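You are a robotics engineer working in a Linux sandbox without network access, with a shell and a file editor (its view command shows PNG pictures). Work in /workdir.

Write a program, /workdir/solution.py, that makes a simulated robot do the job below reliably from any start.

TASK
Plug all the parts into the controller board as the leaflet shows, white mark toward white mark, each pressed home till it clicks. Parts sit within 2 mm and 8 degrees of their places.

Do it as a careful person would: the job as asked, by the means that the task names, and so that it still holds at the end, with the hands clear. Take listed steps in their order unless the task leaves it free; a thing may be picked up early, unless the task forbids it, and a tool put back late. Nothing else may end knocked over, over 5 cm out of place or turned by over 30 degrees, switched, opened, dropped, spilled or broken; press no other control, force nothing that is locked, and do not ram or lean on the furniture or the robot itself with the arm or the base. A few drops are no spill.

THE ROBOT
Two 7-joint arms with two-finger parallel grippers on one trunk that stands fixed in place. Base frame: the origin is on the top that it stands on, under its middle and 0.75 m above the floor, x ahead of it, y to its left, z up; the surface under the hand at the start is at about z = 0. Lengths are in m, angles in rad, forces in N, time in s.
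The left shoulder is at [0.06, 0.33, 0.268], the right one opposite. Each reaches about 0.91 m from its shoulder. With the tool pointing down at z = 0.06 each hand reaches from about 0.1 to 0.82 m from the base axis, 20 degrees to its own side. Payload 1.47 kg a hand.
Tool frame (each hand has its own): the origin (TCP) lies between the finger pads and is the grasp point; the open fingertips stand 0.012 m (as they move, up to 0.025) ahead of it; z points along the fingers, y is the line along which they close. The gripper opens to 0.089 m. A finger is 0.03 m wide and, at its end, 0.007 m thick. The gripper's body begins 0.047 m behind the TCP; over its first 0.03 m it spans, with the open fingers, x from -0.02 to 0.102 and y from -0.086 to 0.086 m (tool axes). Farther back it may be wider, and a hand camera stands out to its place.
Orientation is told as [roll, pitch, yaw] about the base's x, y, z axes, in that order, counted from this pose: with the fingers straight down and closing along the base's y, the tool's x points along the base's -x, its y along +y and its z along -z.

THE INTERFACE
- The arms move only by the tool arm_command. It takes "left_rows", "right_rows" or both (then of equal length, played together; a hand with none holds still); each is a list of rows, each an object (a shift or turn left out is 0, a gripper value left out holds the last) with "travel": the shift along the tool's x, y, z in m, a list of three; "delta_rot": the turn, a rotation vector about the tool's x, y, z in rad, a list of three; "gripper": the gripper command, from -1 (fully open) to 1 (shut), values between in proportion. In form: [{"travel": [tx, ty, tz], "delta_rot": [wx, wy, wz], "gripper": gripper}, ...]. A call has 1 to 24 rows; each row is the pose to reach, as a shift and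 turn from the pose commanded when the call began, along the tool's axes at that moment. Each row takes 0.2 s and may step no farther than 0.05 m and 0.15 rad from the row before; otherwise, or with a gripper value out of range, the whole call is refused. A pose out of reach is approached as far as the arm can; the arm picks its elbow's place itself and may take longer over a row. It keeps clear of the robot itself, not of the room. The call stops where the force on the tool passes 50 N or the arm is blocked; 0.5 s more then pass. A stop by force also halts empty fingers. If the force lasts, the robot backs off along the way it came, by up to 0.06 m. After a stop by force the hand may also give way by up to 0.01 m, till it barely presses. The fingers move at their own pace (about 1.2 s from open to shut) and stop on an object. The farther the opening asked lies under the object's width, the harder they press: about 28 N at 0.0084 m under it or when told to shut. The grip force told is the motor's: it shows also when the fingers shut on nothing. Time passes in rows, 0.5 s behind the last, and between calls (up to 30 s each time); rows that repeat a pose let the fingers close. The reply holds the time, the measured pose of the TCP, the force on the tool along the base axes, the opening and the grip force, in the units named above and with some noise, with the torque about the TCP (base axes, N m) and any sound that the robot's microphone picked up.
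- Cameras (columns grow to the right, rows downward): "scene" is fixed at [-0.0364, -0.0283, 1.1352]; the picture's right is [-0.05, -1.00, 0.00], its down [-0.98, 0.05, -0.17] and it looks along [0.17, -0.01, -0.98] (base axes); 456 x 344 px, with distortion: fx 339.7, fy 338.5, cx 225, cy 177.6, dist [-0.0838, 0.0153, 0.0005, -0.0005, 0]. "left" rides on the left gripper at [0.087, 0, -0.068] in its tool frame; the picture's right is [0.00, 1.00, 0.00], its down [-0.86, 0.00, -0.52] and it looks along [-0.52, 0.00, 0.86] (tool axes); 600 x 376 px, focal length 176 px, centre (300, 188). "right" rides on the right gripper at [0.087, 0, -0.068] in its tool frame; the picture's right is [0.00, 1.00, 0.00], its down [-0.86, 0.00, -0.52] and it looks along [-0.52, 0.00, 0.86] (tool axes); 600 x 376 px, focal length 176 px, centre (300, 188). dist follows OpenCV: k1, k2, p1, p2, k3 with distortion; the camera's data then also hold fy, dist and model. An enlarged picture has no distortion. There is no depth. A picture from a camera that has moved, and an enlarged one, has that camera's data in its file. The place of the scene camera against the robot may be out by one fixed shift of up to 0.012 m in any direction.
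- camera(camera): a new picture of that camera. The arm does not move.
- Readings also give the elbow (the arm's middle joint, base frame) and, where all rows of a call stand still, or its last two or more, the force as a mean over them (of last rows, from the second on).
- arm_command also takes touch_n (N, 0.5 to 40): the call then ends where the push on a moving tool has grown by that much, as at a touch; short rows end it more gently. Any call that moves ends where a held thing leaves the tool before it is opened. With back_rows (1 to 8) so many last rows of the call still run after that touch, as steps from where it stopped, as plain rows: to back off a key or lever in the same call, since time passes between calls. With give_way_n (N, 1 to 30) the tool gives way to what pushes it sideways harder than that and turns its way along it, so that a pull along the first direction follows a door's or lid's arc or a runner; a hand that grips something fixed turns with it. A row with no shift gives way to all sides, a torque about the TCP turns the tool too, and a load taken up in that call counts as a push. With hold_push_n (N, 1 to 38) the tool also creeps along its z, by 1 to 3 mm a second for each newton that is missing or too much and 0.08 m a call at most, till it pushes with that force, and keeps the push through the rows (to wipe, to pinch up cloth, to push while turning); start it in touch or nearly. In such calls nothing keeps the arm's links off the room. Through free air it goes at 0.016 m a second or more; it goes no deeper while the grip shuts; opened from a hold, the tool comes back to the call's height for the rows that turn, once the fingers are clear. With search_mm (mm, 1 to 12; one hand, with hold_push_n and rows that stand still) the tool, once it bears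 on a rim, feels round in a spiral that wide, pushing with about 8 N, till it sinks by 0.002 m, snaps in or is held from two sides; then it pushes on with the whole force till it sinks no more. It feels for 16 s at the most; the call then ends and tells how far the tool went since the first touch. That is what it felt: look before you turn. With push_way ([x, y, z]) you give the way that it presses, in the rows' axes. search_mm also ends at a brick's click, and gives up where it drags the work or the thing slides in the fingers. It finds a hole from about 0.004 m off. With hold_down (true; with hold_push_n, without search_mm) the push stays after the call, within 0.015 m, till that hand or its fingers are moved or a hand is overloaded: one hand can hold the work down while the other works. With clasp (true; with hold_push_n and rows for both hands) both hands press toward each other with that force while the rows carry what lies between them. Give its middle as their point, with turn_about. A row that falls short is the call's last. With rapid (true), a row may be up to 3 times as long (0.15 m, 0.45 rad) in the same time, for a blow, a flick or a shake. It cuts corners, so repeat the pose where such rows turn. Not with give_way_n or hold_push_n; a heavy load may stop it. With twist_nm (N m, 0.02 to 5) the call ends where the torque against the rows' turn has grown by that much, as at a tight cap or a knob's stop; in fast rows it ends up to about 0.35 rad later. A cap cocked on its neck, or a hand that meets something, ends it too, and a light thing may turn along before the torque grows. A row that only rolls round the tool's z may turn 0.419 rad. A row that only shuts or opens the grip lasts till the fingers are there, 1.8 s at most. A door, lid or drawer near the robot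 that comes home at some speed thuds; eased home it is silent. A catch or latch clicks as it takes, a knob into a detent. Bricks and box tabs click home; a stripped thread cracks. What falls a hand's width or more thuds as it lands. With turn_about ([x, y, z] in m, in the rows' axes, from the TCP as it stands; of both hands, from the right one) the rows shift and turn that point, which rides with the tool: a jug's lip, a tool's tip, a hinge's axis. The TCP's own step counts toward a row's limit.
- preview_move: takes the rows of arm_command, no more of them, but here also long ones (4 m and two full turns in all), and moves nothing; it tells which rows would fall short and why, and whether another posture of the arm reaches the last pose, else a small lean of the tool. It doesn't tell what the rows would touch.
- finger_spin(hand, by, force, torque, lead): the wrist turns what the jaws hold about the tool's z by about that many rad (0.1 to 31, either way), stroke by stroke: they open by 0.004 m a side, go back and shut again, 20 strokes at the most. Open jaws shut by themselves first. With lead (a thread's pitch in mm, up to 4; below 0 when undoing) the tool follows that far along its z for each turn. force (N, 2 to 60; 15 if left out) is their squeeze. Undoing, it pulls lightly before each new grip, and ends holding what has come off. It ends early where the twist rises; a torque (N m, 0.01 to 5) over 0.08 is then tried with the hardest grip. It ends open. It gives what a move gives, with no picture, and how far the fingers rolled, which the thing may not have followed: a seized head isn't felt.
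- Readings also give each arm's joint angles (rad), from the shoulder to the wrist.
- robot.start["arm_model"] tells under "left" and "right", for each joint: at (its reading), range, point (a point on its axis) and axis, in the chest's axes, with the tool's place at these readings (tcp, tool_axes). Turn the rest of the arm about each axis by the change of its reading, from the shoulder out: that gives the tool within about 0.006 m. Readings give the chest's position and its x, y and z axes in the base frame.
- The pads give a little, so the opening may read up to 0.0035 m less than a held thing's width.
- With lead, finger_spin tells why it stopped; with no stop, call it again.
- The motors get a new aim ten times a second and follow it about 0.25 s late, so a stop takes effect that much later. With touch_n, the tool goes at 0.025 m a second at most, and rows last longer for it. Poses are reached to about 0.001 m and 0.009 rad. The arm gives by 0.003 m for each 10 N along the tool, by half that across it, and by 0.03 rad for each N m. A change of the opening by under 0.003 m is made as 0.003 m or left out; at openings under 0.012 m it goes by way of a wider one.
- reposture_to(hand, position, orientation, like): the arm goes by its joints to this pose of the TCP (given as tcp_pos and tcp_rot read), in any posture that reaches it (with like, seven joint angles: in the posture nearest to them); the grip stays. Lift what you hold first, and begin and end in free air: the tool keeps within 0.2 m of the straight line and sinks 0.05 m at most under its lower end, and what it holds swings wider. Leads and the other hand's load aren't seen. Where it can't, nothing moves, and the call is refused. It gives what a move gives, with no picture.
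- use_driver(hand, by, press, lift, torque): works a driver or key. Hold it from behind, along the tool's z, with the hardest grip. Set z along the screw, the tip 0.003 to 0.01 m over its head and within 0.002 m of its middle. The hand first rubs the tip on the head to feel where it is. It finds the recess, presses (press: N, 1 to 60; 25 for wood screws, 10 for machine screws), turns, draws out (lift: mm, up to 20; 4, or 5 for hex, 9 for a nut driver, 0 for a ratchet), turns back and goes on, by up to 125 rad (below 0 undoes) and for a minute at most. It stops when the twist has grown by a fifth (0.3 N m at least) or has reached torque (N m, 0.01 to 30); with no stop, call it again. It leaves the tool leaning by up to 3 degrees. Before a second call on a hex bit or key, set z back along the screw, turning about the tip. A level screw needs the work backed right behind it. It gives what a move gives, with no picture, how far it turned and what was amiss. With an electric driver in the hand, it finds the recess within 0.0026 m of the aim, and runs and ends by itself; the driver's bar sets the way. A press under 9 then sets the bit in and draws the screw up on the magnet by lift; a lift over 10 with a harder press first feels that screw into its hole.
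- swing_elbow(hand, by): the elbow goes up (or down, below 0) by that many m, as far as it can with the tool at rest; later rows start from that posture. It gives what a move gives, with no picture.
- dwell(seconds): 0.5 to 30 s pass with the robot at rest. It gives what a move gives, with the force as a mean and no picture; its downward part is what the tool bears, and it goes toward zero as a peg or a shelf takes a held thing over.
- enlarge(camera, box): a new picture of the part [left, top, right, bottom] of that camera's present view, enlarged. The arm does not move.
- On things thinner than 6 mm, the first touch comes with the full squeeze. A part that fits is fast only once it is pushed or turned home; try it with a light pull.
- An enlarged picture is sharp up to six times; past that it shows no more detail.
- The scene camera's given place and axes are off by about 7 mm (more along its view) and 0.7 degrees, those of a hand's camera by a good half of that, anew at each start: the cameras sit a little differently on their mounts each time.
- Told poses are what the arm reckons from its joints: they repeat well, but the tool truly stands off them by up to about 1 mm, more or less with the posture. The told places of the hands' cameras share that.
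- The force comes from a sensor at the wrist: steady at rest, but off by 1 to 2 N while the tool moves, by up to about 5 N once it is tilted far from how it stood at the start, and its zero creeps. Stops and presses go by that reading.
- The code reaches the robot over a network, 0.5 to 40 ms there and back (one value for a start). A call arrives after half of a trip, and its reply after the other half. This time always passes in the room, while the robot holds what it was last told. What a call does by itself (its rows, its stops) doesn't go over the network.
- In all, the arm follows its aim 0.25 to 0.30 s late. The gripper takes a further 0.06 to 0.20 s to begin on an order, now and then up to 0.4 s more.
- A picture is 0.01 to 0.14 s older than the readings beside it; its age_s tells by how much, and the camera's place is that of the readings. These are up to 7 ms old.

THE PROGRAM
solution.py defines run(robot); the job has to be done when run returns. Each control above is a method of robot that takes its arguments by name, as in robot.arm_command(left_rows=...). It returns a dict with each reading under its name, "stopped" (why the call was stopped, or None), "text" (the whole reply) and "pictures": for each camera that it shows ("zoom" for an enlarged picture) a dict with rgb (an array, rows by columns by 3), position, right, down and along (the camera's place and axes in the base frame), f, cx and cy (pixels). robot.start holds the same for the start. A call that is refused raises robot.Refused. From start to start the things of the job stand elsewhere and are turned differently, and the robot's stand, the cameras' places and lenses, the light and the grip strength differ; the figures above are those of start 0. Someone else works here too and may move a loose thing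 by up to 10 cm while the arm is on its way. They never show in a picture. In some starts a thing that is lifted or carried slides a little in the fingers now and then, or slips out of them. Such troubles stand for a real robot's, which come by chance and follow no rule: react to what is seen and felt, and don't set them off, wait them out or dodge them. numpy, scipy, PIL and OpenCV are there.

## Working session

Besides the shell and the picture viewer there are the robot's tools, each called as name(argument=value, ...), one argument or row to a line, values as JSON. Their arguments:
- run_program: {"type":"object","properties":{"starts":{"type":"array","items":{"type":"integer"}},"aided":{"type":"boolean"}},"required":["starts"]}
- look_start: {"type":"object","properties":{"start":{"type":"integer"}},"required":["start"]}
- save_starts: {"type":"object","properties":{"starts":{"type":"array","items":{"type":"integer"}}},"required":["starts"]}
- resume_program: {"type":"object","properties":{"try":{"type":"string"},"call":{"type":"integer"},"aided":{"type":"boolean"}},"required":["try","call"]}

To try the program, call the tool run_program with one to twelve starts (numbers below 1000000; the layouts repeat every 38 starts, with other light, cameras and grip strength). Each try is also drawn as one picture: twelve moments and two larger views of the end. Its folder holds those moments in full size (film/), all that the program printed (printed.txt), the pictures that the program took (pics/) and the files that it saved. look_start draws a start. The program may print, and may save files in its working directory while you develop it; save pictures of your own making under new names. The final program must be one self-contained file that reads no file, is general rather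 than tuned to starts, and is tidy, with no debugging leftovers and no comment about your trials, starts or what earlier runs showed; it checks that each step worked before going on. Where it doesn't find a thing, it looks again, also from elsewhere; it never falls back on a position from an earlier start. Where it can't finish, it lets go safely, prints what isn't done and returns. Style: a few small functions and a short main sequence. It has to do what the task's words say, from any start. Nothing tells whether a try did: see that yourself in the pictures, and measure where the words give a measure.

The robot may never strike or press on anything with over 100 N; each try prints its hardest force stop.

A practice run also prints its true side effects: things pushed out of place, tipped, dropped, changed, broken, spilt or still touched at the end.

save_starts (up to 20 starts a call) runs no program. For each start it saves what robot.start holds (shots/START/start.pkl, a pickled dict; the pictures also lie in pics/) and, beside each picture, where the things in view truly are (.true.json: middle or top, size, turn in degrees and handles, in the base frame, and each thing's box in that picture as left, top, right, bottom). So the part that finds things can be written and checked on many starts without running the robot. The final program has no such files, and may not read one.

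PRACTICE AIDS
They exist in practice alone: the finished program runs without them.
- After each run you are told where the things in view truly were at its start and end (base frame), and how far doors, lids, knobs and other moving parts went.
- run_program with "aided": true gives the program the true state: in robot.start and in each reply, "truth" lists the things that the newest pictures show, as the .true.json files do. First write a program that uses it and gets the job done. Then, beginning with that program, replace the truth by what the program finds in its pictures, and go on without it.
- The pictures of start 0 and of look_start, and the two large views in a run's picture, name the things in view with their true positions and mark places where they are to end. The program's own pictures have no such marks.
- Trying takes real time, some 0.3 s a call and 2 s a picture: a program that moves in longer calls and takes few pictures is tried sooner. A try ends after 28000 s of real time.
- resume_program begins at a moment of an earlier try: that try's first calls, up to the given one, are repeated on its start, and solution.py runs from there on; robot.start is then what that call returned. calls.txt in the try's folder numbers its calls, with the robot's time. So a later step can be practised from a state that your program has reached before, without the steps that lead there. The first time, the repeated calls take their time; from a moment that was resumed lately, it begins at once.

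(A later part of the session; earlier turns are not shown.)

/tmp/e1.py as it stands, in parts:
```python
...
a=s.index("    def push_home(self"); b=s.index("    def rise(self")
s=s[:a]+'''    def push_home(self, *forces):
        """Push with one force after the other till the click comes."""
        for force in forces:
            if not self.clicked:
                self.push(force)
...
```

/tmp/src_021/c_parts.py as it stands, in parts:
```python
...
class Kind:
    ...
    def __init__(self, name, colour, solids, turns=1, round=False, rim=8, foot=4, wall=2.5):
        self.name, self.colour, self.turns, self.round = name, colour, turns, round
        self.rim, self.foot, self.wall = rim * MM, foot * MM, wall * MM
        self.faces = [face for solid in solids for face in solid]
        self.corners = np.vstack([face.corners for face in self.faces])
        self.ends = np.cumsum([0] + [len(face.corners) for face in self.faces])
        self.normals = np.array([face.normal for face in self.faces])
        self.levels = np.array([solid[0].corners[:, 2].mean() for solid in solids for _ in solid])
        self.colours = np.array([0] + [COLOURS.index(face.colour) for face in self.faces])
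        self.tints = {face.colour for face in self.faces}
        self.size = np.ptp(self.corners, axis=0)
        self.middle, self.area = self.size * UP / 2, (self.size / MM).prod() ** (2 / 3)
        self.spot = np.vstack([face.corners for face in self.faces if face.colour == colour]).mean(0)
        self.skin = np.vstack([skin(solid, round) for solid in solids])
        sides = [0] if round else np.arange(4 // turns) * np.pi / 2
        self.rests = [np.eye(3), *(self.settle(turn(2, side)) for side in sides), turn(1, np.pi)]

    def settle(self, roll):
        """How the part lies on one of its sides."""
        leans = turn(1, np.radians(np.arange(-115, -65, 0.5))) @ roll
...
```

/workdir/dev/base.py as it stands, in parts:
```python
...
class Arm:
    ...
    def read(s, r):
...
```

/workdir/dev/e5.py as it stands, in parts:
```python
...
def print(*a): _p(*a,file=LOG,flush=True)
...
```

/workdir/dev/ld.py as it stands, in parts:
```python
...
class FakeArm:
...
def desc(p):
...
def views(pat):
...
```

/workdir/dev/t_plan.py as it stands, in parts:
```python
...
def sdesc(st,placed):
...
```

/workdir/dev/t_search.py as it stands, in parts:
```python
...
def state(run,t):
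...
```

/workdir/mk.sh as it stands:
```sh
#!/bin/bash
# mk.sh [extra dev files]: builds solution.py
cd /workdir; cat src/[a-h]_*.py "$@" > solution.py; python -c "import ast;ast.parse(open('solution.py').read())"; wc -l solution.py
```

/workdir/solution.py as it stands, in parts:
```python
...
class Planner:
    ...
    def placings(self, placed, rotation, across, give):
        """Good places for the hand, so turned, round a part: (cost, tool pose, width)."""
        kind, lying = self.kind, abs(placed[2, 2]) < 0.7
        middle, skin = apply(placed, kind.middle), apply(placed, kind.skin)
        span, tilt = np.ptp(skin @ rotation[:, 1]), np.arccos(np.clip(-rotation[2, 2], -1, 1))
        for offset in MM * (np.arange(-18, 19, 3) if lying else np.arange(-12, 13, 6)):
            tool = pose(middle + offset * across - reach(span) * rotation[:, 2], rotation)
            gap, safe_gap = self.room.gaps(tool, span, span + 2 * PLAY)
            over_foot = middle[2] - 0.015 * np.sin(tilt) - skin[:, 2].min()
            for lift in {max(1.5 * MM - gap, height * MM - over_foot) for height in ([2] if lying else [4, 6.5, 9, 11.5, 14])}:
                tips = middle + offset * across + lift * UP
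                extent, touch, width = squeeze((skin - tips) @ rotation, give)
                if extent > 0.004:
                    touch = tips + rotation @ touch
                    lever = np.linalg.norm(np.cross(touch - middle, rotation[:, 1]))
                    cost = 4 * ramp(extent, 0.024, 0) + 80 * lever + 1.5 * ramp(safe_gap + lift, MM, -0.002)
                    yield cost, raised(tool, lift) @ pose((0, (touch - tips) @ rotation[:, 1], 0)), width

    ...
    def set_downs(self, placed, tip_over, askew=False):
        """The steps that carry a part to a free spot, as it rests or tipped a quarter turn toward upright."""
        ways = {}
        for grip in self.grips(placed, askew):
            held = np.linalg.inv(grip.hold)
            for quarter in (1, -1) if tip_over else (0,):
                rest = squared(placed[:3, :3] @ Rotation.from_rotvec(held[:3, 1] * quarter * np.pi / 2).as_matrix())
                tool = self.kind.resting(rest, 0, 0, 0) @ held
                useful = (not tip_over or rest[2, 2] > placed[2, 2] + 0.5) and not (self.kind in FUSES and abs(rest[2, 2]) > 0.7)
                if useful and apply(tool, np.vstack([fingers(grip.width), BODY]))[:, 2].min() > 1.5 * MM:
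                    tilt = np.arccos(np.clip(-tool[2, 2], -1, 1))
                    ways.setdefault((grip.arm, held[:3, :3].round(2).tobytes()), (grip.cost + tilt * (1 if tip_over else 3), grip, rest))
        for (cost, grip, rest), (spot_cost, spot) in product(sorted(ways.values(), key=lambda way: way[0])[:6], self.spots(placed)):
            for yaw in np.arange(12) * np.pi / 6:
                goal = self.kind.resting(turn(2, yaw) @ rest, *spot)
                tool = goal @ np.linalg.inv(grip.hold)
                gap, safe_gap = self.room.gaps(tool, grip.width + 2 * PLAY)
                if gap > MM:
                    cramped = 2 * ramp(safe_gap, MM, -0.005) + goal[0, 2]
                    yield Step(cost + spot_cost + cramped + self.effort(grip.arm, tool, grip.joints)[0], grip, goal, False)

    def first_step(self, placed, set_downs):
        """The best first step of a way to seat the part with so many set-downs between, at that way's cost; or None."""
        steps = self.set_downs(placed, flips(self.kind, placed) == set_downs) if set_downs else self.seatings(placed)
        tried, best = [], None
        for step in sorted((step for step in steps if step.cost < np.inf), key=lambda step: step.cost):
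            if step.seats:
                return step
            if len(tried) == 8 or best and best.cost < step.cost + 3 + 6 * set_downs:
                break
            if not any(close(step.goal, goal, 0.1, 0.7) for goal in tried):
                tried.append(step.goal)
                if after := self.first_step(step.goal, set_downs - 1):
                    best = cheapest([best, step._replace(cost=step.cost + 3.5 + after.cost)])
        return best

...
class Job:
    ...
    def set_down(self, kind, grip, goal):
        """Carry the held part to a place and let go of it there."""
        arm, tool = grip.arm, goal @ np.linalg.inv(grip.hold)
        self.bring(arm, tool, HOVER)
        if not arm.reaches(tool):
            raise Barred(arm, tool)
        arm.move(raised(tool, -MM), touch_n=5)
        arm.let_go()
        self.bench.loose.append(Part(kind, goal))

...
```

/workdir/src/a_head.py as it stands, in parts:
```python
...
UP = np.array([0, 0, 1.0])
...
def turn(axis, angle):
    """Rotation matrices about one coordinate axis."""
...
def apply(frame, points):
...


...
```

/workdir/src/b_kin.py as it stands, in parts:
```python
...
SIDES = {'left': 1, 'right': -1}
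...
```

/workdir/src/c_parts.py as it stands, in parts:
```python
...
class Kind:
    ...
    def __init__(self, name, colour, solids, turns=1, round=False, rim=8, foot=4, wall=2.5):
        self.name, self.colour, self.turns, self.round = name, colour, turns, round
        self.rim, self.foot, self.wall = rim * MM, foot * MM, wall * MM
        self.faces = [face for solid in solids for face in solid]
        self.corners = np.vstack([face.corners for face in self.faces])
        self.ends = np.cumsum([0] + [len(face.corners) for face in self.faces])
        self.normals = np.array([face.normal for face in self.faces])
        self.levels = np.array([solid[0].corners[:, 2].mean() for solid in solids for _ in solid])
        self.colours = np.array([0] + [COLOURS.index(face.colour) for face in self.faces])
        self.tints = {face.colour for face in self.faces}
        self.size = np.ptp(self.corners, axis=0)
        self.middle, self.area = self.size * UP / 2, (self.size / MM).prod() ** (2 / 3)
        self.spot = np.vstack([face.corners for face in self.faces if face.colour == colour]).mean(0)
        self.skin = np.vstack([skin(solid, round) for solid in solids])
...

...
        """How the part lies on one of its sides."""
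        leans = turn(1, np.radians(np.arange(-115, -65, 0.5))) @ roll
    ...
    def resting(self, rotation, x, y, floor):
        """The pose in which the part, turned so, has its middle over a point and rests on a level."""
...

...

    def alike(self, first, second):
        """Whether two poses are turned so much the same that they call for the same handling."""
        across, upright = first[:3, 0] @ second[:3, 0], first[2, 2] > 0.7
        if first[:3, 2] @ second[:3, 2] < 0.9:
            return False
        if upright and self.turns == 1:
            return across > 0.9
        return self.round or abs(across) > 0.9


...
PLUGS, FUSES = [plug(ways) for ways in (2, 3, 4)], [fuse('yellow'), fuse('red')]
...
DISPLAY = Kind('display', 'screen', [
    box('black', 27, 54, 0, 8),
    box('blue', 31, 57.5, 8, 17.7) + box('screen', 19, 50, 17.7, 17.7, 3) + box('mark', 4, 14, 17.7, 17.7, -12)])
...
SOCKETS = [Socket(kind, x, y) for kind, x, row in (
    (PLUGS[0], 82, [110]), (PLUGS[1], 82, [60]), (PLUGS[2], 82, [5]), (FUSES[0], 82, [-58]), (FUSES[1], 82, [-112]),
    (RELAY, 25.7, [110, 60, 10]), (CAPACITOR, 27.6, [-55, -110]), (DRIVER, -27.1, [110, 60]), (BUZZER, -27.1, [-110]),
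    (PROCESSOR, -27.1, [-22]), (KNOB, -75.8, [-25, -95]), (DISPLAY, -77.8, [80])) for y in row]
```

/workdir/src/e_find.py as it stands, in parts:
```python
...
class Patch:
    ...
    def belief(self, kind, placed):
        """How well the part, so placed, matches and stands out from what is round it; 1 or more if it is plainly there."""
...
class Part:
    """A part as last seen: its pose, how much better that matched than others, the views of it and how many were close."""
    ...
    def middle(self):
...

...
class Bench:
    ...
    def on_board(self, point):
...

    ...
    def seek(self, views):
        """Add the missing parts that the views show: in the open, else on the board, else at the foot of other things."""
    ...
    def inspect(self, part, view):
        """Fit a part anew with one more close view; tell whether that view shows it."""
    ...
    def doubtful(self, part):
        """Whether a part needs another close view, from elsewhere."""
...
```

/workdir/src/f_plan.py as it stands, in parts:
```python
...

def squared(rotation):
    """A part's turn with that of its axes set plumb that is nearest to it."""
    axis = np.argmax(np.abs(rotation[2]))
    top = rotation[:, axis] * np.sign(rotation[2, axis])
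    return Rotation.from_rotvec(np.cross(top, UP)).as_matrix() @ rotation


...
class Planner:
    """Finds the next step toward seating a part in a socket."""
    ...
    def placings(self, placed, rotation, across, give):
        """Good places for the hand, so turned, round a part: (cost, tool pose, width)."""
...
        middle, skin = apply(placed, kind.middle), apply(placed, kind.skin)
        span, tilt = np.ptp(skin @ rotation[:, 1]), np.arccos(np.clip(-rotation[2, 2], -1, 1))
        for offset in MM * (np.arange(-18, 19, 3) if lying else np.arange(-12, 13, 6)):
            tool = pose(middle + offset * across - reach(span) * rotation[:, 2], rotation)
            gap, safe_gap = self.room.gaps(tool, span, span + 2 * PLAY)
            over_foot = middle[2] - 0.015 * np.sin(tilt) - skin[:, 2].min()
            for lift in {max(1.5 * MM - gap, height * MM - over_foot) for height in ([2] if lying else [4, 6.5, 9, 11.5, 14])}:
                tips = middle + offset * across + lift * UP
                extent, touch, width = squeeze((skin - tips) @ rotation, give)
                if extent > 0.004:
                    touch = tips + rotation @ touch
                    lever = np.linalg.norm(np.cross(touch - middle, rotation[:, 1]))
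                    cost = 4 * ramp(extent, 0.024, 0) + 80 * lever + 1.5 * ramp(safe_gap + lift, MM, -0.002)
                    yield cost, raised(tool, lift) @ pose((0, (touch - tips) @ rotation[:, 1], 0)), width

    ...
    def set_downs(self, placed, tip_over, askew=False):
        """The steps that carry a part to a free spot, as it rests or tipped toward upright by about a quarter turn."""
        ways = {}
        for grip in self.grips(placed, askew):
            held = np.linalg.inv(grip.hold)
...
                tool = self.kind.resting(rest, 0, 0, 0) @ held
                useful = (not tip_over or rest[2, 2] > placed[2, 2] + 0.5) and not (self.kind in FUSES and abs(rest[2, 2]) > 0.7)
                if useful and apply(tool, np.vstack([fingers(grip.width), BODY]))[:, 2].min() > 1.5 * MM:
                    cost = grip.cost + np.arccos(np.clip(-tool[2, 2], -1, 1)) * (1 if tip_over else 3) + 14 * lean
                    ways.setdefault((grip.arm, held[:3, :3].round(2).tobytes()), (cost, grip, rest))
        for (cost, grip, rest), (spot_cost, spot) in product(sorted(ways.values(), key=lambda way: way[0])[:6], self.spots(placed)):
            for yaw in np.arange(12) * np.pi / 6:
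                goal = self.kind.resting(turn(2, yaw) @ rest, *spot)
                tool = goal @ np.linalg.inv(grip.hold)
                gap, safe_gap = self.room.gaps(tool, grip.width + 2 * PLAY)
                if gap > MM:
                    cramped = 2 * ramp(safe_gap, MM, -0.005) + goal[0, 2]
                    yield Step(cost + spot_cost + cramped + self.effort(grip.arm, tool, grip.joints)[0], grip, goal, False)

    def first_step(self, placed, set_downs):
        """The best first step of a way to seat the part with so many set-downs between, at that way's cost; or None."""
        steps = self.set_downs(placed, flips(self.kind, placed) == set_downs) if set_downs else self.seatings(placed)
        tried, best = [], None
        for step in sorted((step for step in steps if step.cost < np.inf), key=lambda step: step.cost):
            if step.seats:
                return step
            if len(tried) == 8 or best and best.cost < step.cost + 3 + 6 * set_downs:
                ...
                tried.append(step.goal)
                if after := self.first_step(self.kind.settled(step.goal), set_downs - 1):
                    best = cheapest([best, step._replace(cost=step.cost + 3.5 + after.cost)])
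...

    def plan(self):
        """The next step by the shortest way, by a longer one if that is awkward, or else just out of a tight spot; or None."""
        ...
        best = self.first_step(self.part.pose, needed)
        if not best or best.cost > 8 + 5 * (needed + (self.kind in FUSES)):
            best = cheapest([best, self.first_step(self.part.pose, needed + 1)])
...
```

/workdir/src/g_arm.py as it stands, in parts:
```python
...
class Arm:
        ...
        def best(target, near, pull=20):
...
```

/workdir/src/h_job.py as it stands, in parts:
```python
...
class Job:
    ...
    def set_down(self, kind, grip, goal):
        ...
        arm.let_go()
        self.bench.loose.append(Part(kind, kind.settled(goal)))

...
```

```bash
cd /workdir && cat > dev/sub.py <<'E'
def sub(f,a,b):
    s=open('/workdir/src/'+f).read(); assert s.count(a)==1,(f,a,s.count(a)); open('/workdir/src/'+f,'w').write(s.replace(a,b))
E
grep -n "share" src/f_plan.py; grep -n "Barred(self, self.tool)" src/g_arm.py
python - <<'E'
exec(open('dev/sub.py').read())
sub('f_plan.py','''def squared(rotation, share=1):
    """A part's turn with that of its axes set plumb that is nearest to it, or a share of the way there."""''','''def squared(rotation):
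    """A part's turn with that of its axes set plumb that is nearest to it."""''')
sub('f_plan.py','Rotation.from_rotvec(share * np.cross(top, UP))','Rotation.from_rotvec(np.cross(top, UP))')
sub('f_plan.py','''            for quarter, share in product((1, -1), (1, 0.4)) if tip_over else [(0, 1)]:
                rest = squared(placed[:3, :3] @ Rotation.from_rotvec(held[:3, 1] * quarter * np.pi / 2).as_matrix(), share)
''','''            for way, lean in product((1, -1), (0, 0.28)) if tip_over else [(0, 0)]:
                quarter, back = Rotation.from_rotvec(way * np.outer((np.pi / 2, -lean), held[:3, 1])).as_matrix()
                rest = squared(placed[:3, :3] @ quarter) @ back
''')
sub('f_plan.py','+ (share < 1)','+ 14 * lean')
sub('f_plan.py','''as it rests or tipped a quarter turn toward upright."""''','''as it rests or tipped toward upright by about a quarter turn."""''')
sub('f_plan.py','self.first_step(step.goal, set_downs - 1)','self.first_step(self.kind.settled(step.goal), set_downs - 1)')
sub('f_plan.py','kind, lying = self.kind, abs(placed[2, 2]) < 0.7','kind, lying = self.kind, placed[2, 2] < 0.7')
sub('h_job.py','Part(kind, goal))','Part(kind, kind.settled(goal)))')
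sub('c_parts.py','''        sides = [0] if round else np.arange(4 // turns) * np.pi / 2
        self.rests = [np.eye(3), *(self.settle(turn(2, side)) for side in sides), turn(1, np.pi)]

    def settle(self, roll):
''','''        sides = np.arange(0, 360, 5 if round else 90)
        self.stable = [np.eye(3), turn(1, np.pi), *map(self.lying, turn(2, np.radians(sides)))]
        self.rests = self.stable[:3 if round else 2 + 4 // turns]

    def lying(self, roll):
''')
sub('c_parts.py','''    def alike(self, first, second):''','''    def settled(self, placed):
        """The pose into which the part falls when it is let go of so."""
        top = max((placed[:3, :3] @ rest[2] for rest in self.stable), key=lambda top: top[2])
        rotation = Rotation.from_rotvec(np.cross(top, UP)).as_matrix() @ placed[:3, :3]
        return self.resting(rotation, *apply(placed, self.middle)[:2], apply(placed, self.corners)[:, 2].min())

    def alike(self, first, second):''')
E
sed -i 's/kind.settle(/kind.lying(/' dev/t_loop.py
(timeout 400 python dev/t_loop.py 025_start42/ 0 motor proc disp > /tmp/l1.txt 2>&1 &  timeout 400 python dev/t_loop.py 025_start42/ 0 2-way cap buzz knob > /tmp/l2.txt 2>&1; wait); cat /tmp/l1.txt /tmp/l2.txt | sed 's/  */ /g; s/q\[.*//' | cut -c1-150
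```

```text
106:def squared(rotation, share=1):
107:    """A part's turn with that of its axes set plumb that is nearest to it, or a share of the way there."""
110:    return Rotation.from_rotvec(share * np.cross(top, UP)).as_matrix() @ rotation
214:            for quarter, share in product((1, -1), (1, 0.4)) if tip_over else [(0, 1)]:
215:                rest = squared(placed[:3, :3] @ Rotation.from_rotvec(held[:3, 1] * quarter * np.pi / 2).as_matrix(), share)
219:                    cost = grip.cost + np.arccos(np.clip(-tool[2, 2], -1, 1)) * (1 if tip_over else 3) + (share < 1)
193:            raise Barred(self, self.tool)
motor ----
 [295.6 503. 16.3] tilt 180 dir -131 up z 102.5s l c 2.1/21.7 w23.0 tilt -60 yaw -41 z 36 -> [357. 448.] tilt 14 yaw -131 z 36 
 [350. 440. 13.4] tilt 94 dir -131 up y 2.9s r c 3.9/12.0 w16.0 tilt -56 yaw -131 z 33 -> [ 280. -150.] tilt 38 yaw -161 z 39 q
 [ 280. -150. 16.3] tilt 0 dir -71 up z 0.5s r c 2.2/ 2.6 w17.0 tilt 0 yaw -71 z 37 -> SEAT tilt 0 yaw 0 z 53 
motor ----
 [295.6 503. 15.1] tilt 113 dir -83 up x 17.1s l c 4.9/17.3 w17.0 tilt -60 yaw -83 z 34 -> [303. 390.] tilt 36 yaw -173 z 36 
 [300. 390. 16.3] tilt 0 dir 7 up z 0.4s r c 2.1/ 4.1 w16.0 tilt -20 yaw -83 z 45 -> SEAT tilt -20 yaw -90 z 61 
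motor ----
 [295.6 503. 13.4] tilt 94 dir -165 up y 10.8s l c 0.7/15.9 w22.6 tilt 30 yaw -75 z 37 -> [161. 547.] tilt 30 yaw -105 z 32 
 [150. 550. 8.4] tilt 94 dir 165 up y 3.5s l c 2.7/10.4 w16.0 tilt -57 yaw 165 z 28 -> [330. 340.] tilt 38 yaw -165 z 39 
 [330. 340. 16.3] tilt 0 dir 105 up z 0.4s l c 1.2/ 2.9 w16.0 tilt 20 yaw -165 z 43 -> SEAT tilt 20 yaw 90 z 59 
motor ----
 [295.6 503. 16.2] tilt 98 dir -174 up x 20.4s l c 1.3/19.8 w22.6 tilt 15 yaw -84 z 37 -> [367. 431.] tilt 15 yaw -144 z 37 
 [360. 440. 16.2] tilt 98 dir 126 up x 20.5s l c 2.5/14.3 w17.0 tilt -60 yaw 126 z 33 -> [343. 330.] tilt 22 yaw -174 z 37 
 [340. 330. 16.3] tilt 0 dir -174 up z 0.4s l c 2.0/ 3.8 w17.0 tilt 0 yaw -174 z 37 -> SEAT tilt -0 yaw 0 z 53 
motor ----
 [295.6 503. 13.4] tilt 94 dir 113 up y 3.5s l c 3.5/11.8 w16.0 tilt -56 yaw 113 z 37 -> [310. 370.] tilt 38 yaw -157 z 38 
 [310. 370. 16.3] tilt 0 dir -67 up z 0.3s r c 1.9/ 3.7 w15.0 tilt -20 yaw -67 z 43 -> SEAT tilt -20 yaw 0 z 59 
proc ----
 [110.4 -23.4 12.2] tilt 180 dir -32 up z 37.4s l c 3.5/18.3 w50.0 tilt 37 yaw 148 z 34 -> [ 147. -150.] tilt -53 yaw -2 z 36 q
 [ 140. -150. 13.] tilt 80 dir 178 up x 3.0s l c 0.7/10.5 w53.0 tilt 5 yaw -2 z 27 -> [ 142. -150.] tilt -59 yaw -2 z 26 q
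 [ 140. -150. 7.2] tilt 0 dir 178 up z 0.4s l c 0.6/ 0.9 w53.0 tilt 0 yaw 178 z 29 -> SEAT tilt -0 yaw 0 z 50 
proc ----
 [110.4 -23.4 18. ] tilt 80 dir 38 up x 6.5s l c 1.3/15.8 w14.0 tilt 15 yaw 128 z 36 -> [ 287. -153.] tilt 15 yaw -112 z 36 q
 [ 280. -150. 18.] tilt 80 dir 158 up x 3.8s l c 1.0/10.4 w53.0 tilt 20 yaw -22 z 34 -> [ 282. -150.] tilt -44 yaw 8 z 34 q
 [ 280. -150. 12.2] tilt 0 dir 8 up z 0.4s l c 0.6/ 0.8 w27.0 tilt -0 yaw 98 z 36 -> SEAT tilt -0 yaw 90 z 52 
proc ----
 [110.4 -23.4 30.6] tilt 115 dir 82 up y 6.7s r c 1.3/16.6 w14.0 tilt 14 yaw 172 z 39 -> [ 377. -201.] tilt 15 yaw -98 z 41 q
 [ 370. -200. 30.6] tilt 115 dir 172 up y 3.8s l c 1.5/11.2 w27.0 tilt 40 yaw -8 z 35 -> [ 272. -110.] tilt -58 yaw -8 z 40 q
 [ 270. -110. 12.2] tilt 0 dir 82 up z 0.4s l c 0.5/ 0.7 w27.0 tilt 0 yaw 172 z 36 -> SEAT tilt -0 yaw 90 z 52 
proc ----
 [110.4 -23.4 18. ] tilt 80 dir 16 up x 2.9s r c 0.9/ 9.9 w53.0 tilt -51 yaw 16 z 33 -> [ 282. -149.] tilt 14 yaw -164 z 37 q
 [ 280. -150. 12.2] tilt 0 dir -164 up z 0.4s l c 0.6/ 0.9 w27.0 tilt 0 yaw 106 z 36 -> SEAT tilt -0 yaw -90 z 52 
proc ----
 [110.4 -23.4 30.8] tilt 66 dir 156 up y 7.4s l c 0.9/14.5 w27.0 tilt 25 yaw 156 z 35 -> [ 147. -149.] tilt 1 yaw -174 z 35 q
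 [ 140. -150. 25.8] tilt 66 dir -174 up y 3.7s l c 1.0/10.3 w27.0 tilt 12 yaw 6 z 35 -> [ 142. -151.] tilt -38 yaw -24 z 32 q
 [ 140. -150. 7.2] tilt 0 dir -114 up z 0.3s l c 0.6/ 0.8 w27.0 tilt 0 yaw -24 z 31 -> SEAT tilt 0 yaw 90 z 52 
disp ----
 [169. 171.1 13.9] tilt 180 dir -66 up z 5.8s r c 1.9/14.8 w31.0 tilt -52 yaw 24 z 34 -> [ 289. -151.] tilt 38 yaw 174 z 38 q
 [ 280. -150. 33.2] tilt 66 dir 174 up y 3.7s l c 1.5/ 8.8 w31.0 tilt 27 yaw -6 z 41 -> [ 280. -150.] tilt -39 yaw -6 z 38 q
 [ 280. -150. 13.8] tilt 0 dir -96 up z 0.4s r c 0.7/ 2.4 w57.5 tilt 20 yaw -96 z 34 -> SEAT tilt 20 yaw 0 z 50 
disp ----
 [169. 171.1 20.2] tilt 76 dir -179 up x 3.2s r c 1.1/10.3 w57.5 tilt 23 yaw 1 z 33 -> [142. 151.] tilt -37 yaw 31 z 28 
 [140. 150. 8.9] tilt 0 dir 31 up z 0.4s r c 0.7/ 0.8 w57.5 tilt 0 yaw 31 z 28 -> SEAT tilt 0 yaw 0 z 49 
disp ----
 [169. 171.1 33.2] tilt 66 dir 129 up y 11.6s r c 0.9/13.3 w17.7 tilt -0 yaw -141 z 40 -> [ 379. -199.] tilt -0 yaw -81 z 41 q
 [ 370. -200. 33.2] tilt 66 dir -171 up y 3.7s l c 1.8/ 8.7 w31.0 tilt -35 yaw -171 z 41 -> [ 270. -110.] tilt 31 yaw 129 z 40 q
 [ 270. -110. 13.8] tilt 0 dir 39 up z 0.4s r c 1.6/ 2.0 w31.0 tilt 0 yaw -51 z 36 -> SEAT tilt 0 yaw -90 z 52 
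disp ----
 [169. 171.1 20.2] tilt 76 dir -168 up x 3.2s r c 1.0/10.3 w57.5 tilt 16 yaw 12 z 33 -> [142. 151.] tilt -44 yaw 12 z 29 
 [140. 150. 8.9] tilt 0 dir -168 up z 0.3s r c 0.7/ 0.9 w57.5 tilt -0 yaw -168 z 28 -> SEAT tilt -0 yaw 0 z 49 
disp ----
 [169. 171.1 33.2] tilt 66 dir 83 up y 2.9s r c 1.2/10.4 w31.0 tilt 5 yaw -97 z 39 -> [142. 151.] tilt -45 yaw 23 z 32 
 [140. 150. 8.8] tilt 0 dir -67 up z 0.3s r c 0.6/ 0.8 w57.5 tilt 0 yaw -67 z 28 -> SEAT tilt -0 yaw 0 z 49 
2-way ----
 [295.8 359.7 16.8] tilt 180 dir -131 up z 73.3s l c 0.9/19.8 w16.0 tilt -60 yaw 49 z 33 -> [521. 578.] tilt 14 yaw 169 z 30 
 [510. 580. 7.5] tilt 90 dir 169 up x 3.5s l c 1.3/10.9 w16.0 tilt -30 yaw 169 z 31 -> [383. 451.] tilt 44 yaw -161 z 37 
 [380. 450. 16.8] tilt 0 dir 19 up z 0.4s l c 0.6/ 0.8 w15.0 tilt 0 yaw -71 z 37 -> SEAT tilt 0 yaw -90 z 53 
2-way ----
 [295.8 359.7 12.5] tilt 90 dir -83 up x 10.1s l c 1.4/13.1 w16.0 tilt -52 yaw -83 z 35 -> [313. 390.] tilt 22 yaw -173 z 38 
 [310. 390. 16.8] tilt 0 dir 7 up z 0.4s l c 3.4/ 3.7 w16.0 tilt -0 yaw 7 z 37 -> SEAT tilt -0 yaw 0 z 53 
2-way ----
 [295.8 359.7 13. ] tilt 90 dir -165 up y 14.9s l c 0.5/16.2 w15.0 tilt 30 yaw -165 z 36 -> [411. 593.] tilt 30 yaw -165 z 31 
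 [400. 590. 8.] tilt 90 dir -165 up y 3.6s l c 0.8/10.6 w15.0 tilt 15 yaw 15 z 30 -> [413. 589.] tilt -59 yaw -15 z 29 
 [410. 590. 11.9] tilt 0 dir 75 up z 0.4s l c 0.5/ 0.6 w15.0 tilt -0 yaw 165 z 32 -> SEAT tilt 0 yaw 90 z 53 
2-way ----
 [295.8 359.7 12.5] tilt 90 dir -174 up x 12.4s l c 0.5/15.5 w16.0 tilt 30 yaw -174 z 36 -> [317. 380.] tilt 30 yaw 126 z 36 
 [310. 390. 12.5] tilt 90 dir 126 up x 3.0s l c 3.0/10.5 w16.0 tilt -60 yaw 126 z 33 -> [310. 390.] tilt 30 yaw -144 z 39 
 [310. 390. 16.8] tilt 0 dir -144 up z 0.3s l c 0.5/ 3.0 w16.0 tilt 20 yaw -144 z 38 -> SEAT tilt 20 yaw 0 z 54 
2-way ----
 [295.8 359.7 13. ] tilt 90 dir 113 up y 15.3s l c 2.9/13.3 w15.0 tilt -52 yaw 113 z 34 -> [313. 391.] tilt 22 yaw -157 z 38 
 [310. 390. 16.8] tilt 0 dir -67 up z 0.3s l c 0.6/ 2.3 w15.0 tilt 20 yaw -157 z 38 -> SEAT tilt 20 yaw -90 z 54 
cap ----
 [398.1 -79.4 23. ] tilt 180 dir -32 up z 47.6s l c 1.0/18.7 w21.8 tilt -60 yaw -122 z 33 -> [ 297. -150.] tilt 14 yaw 178 z 35 q
 [ 280. -150. 15.9] tilt 90 dir 178 up y 4.1s l c 0.6/10.3 w21.8 tilt 15 yaw -2 z 35 -> [ 145. -150.] tilt -59 yaw -2 z 29 q
 [ 140. -150. 17.9] tilt 0 dir 88 up z 0.9s l c 0.5/ 0.5 w21.8 tilt -0 yaw 118 z 29 -> SEAT tilt -0 yaw 30 z 50 
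cap ----
 [398.1 -79.4 15.9] tilt 90 dir 38 up x 3.4s r c 1.7/11.5 w21.8 tilt 15 yaw -142 z 35 -> [ 362. -185.] tilt -59 yaw 68 z 34 q
 [ 360. -190. 22.9] tilt 0 dir 68 up z 1.1s r c 0.6/ 0.6 w21.8 tilt 0 yaw 68 z 34 -> SEAT tilt 0 yaw 0 z 50 
```

```bash
cd /workdir && sed -i 's/+ 14 \* lean/+ 25 * lean/' src/f_plan.py && (timeout 450 python dev/t_loop.py 025_start42/ 0 buzz > /tmp/l1.txt 2>&1 &  timeout 450 python dev/t_loop.py 025_start42/ 0 knob > /tmp/l2.txt 2>&1; wait); cat /tmp/l1.txt /tmp/l2.txt | sed 's/  */ /g; s/q\[.*//' | cut -c1-150; uptime
```

```text
buzz ----
 [ 356.8 -276.2 14.5] tilt 180 dir -131 up z 227.3s r c 1.2/27.5 w24.7 tilt -60 yaw -41 z 33 -> [ 279. -107.] tilt 14 yaw -161 z 37 q
 [ 270. -110. 17.3] tilt 90 dir -161 up y 32.8s l c 1.3/15.7 w24.7 tilt 15 yaw 19 z 35 -> [ 143. -150.] tilt -59 yaw -11 z 29 q
 [ 140. -150. 9.5] tilt 0 dir -101 up z 2.0s l c 2.3/ 2.4 w24.7 tilt -0 yaw 79 z 29 -> SEAT tilt -0 yaw 60 z 50 
buzz ----
 [ 356.8 -276.2 17.4] tilt 90 dir -83 up x 35.9s r c 2.2/15.8 w24.7 tilt -60 yaw -83 z 33 -> [ 353. -200.] tilt 14 yaw -173 z 37 q
 [ 350. -200. 14.5] tilt 0 dir 7 up z 2.7s r c 2.6/ 2.5 w24.7 tilt -0 yaw -23 z 34 -> SEAT tilt -0 yaw -30 z 50 
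knob ----
 [406.4 382.9 14.4] tilt 180 dir -131 up z 156.4s l c 2.4/33.3 w20.7 tilt 15 yaw 139 z 36 -> [ 149. -152.] tilt -59 yaw -11 z 27 q
 [ 140. -150. 10.4] tilt 90 dir 169 up y 19.2s l c 1.5/18.9 w20.7 tilt 15 yaw -11 z 30 -> [ 143. -150.] tilt -59 yaw -11 z 29 q
 [ 140. -150. 9.5] tilt 0 dir -101 up z 0.8s l c 3.0/ 5.5 w20.7 tilt 0 yaw -41 z 32 -> SEAT tilt -0 yaw 60 z 58 
knob ----
 [406.4 382.9 15.4] tilt 90 dir -83 up x 25.5s l c 1.3/19.0 w20.7 tilt 15 yaw 97 z 35 -> [372. 432.] tilt -59 yaw 37 z 34 
 [370. 430. 14.4] tilt 0 dir 37 up z 0.8s l c 3.6/ 5.3 w20.7 tilt -20 yaw 67 z 38 -> SEAT tilt -20 yaw 30 z 59 
 01:57:44 up 1 day, 2 min,  0 users,  load average: 1.27, 1.36, 0.92
```

```bash
cd /workdir && python - <<'E'
exec(open('dev/sub.py').read())
sub('f_plan.py','''        if not best or best.cost > 8 + 5 * (needed + (self.kind in FUSES)):''','''        if not best or needed < 2 and best.cost > 8 + 5 * (needed + (self.kind in FUSES)):''')
E
cat > /tmp/a.py <<'E'
exec(open('dev/t_search.py').read().split("if __name__")[0])
b,T=state('025_start75',2158); b.seek(views('025_start75/search2158.pkl')); p0=next(p for p in b.loose if p.kind is DISPLAY); print(desc(p0))
for n in (67,68,99,130):
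    v=views(f'025_start75/v{n:03}_part.pkl')[0]; p=Part(DISPLAY,p0.pose); t=time.time(); r=b.inspect(p,v); print(n,r,desc(p),[round(a.belief(p.kind,p.pose),2) for a in p.patches],b.doubtful(p),round(time.time()-t,1))
for run,t in (('025_start75',664),('025_start50',558)):
    b,T=state(run,t); b.seek(views(f'{run}/search{t}.pkl')); p=next(p for p in b.loose if p.kind in FUSES and b.on_board(p.middle())); so=next(s for s in SOCKETS if s.kind is p.kind)
    t=time.time(); st=Planner(b,[FakeArm(s) for s in SIDES],p,so,[]).plan(); exec(open('dev/t_plan.py').read().split("\n",1)[1].split("if __name__")[0]); print(desc(p),round(time.time()-t),st and sdesc(st,p.pose))
E
timeout 300 python /tmp/a.py
```

```text
display   [207.1 285.5  19.4] tilt 161 dir -1 up z m 992
67 True display   [206.9 285.5  19.9] tilt 158 dir -3 up z m 489 [np.float64(0.9)] True 0.9
68 True display   [207.3 285.8  20.6] tilt 164 dir -5 up z m 239 [np.float64(0.69)] True 0.8
99 True display   [206.  286.1  20.3] tilt 161 dir 2 up z m 930 [np.float64(1.23)] True 0.8
130 True display   [206.3 286.1  20.1] tilt 160 dir 4 up z m 953 [np.float64(1.33)] True 0.9
red fuse  [413.8   8.1  43.5] tilt 0 dir 0 up z m 91 9 l c 1.3/ 1.3 w10.0 tilt   0 yaw   90 z  65 -> SEAT tilt  -0 yaw   90 z  58 q[ 0.5  0.3  0.2  2.2 -0.1  0.7 -0.8] tip/foot 11.5
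yellow fu [411.7 160.9  43. ] tilt 1 dir -0 up z m 125 9 l c 1.3/ 1.3 w10.0 tilt   1 yaw   90 z  67 -> SEAT tilt  -0 yaw   90 z  60 q[ 0.3  0.   0.1  2.5 -0.   0.6 -1.1] tip/foot 14.0
```

```bash
cd /workdir && ./mk.sh dev/hooks.py
```

```text
1664 solution.py
```

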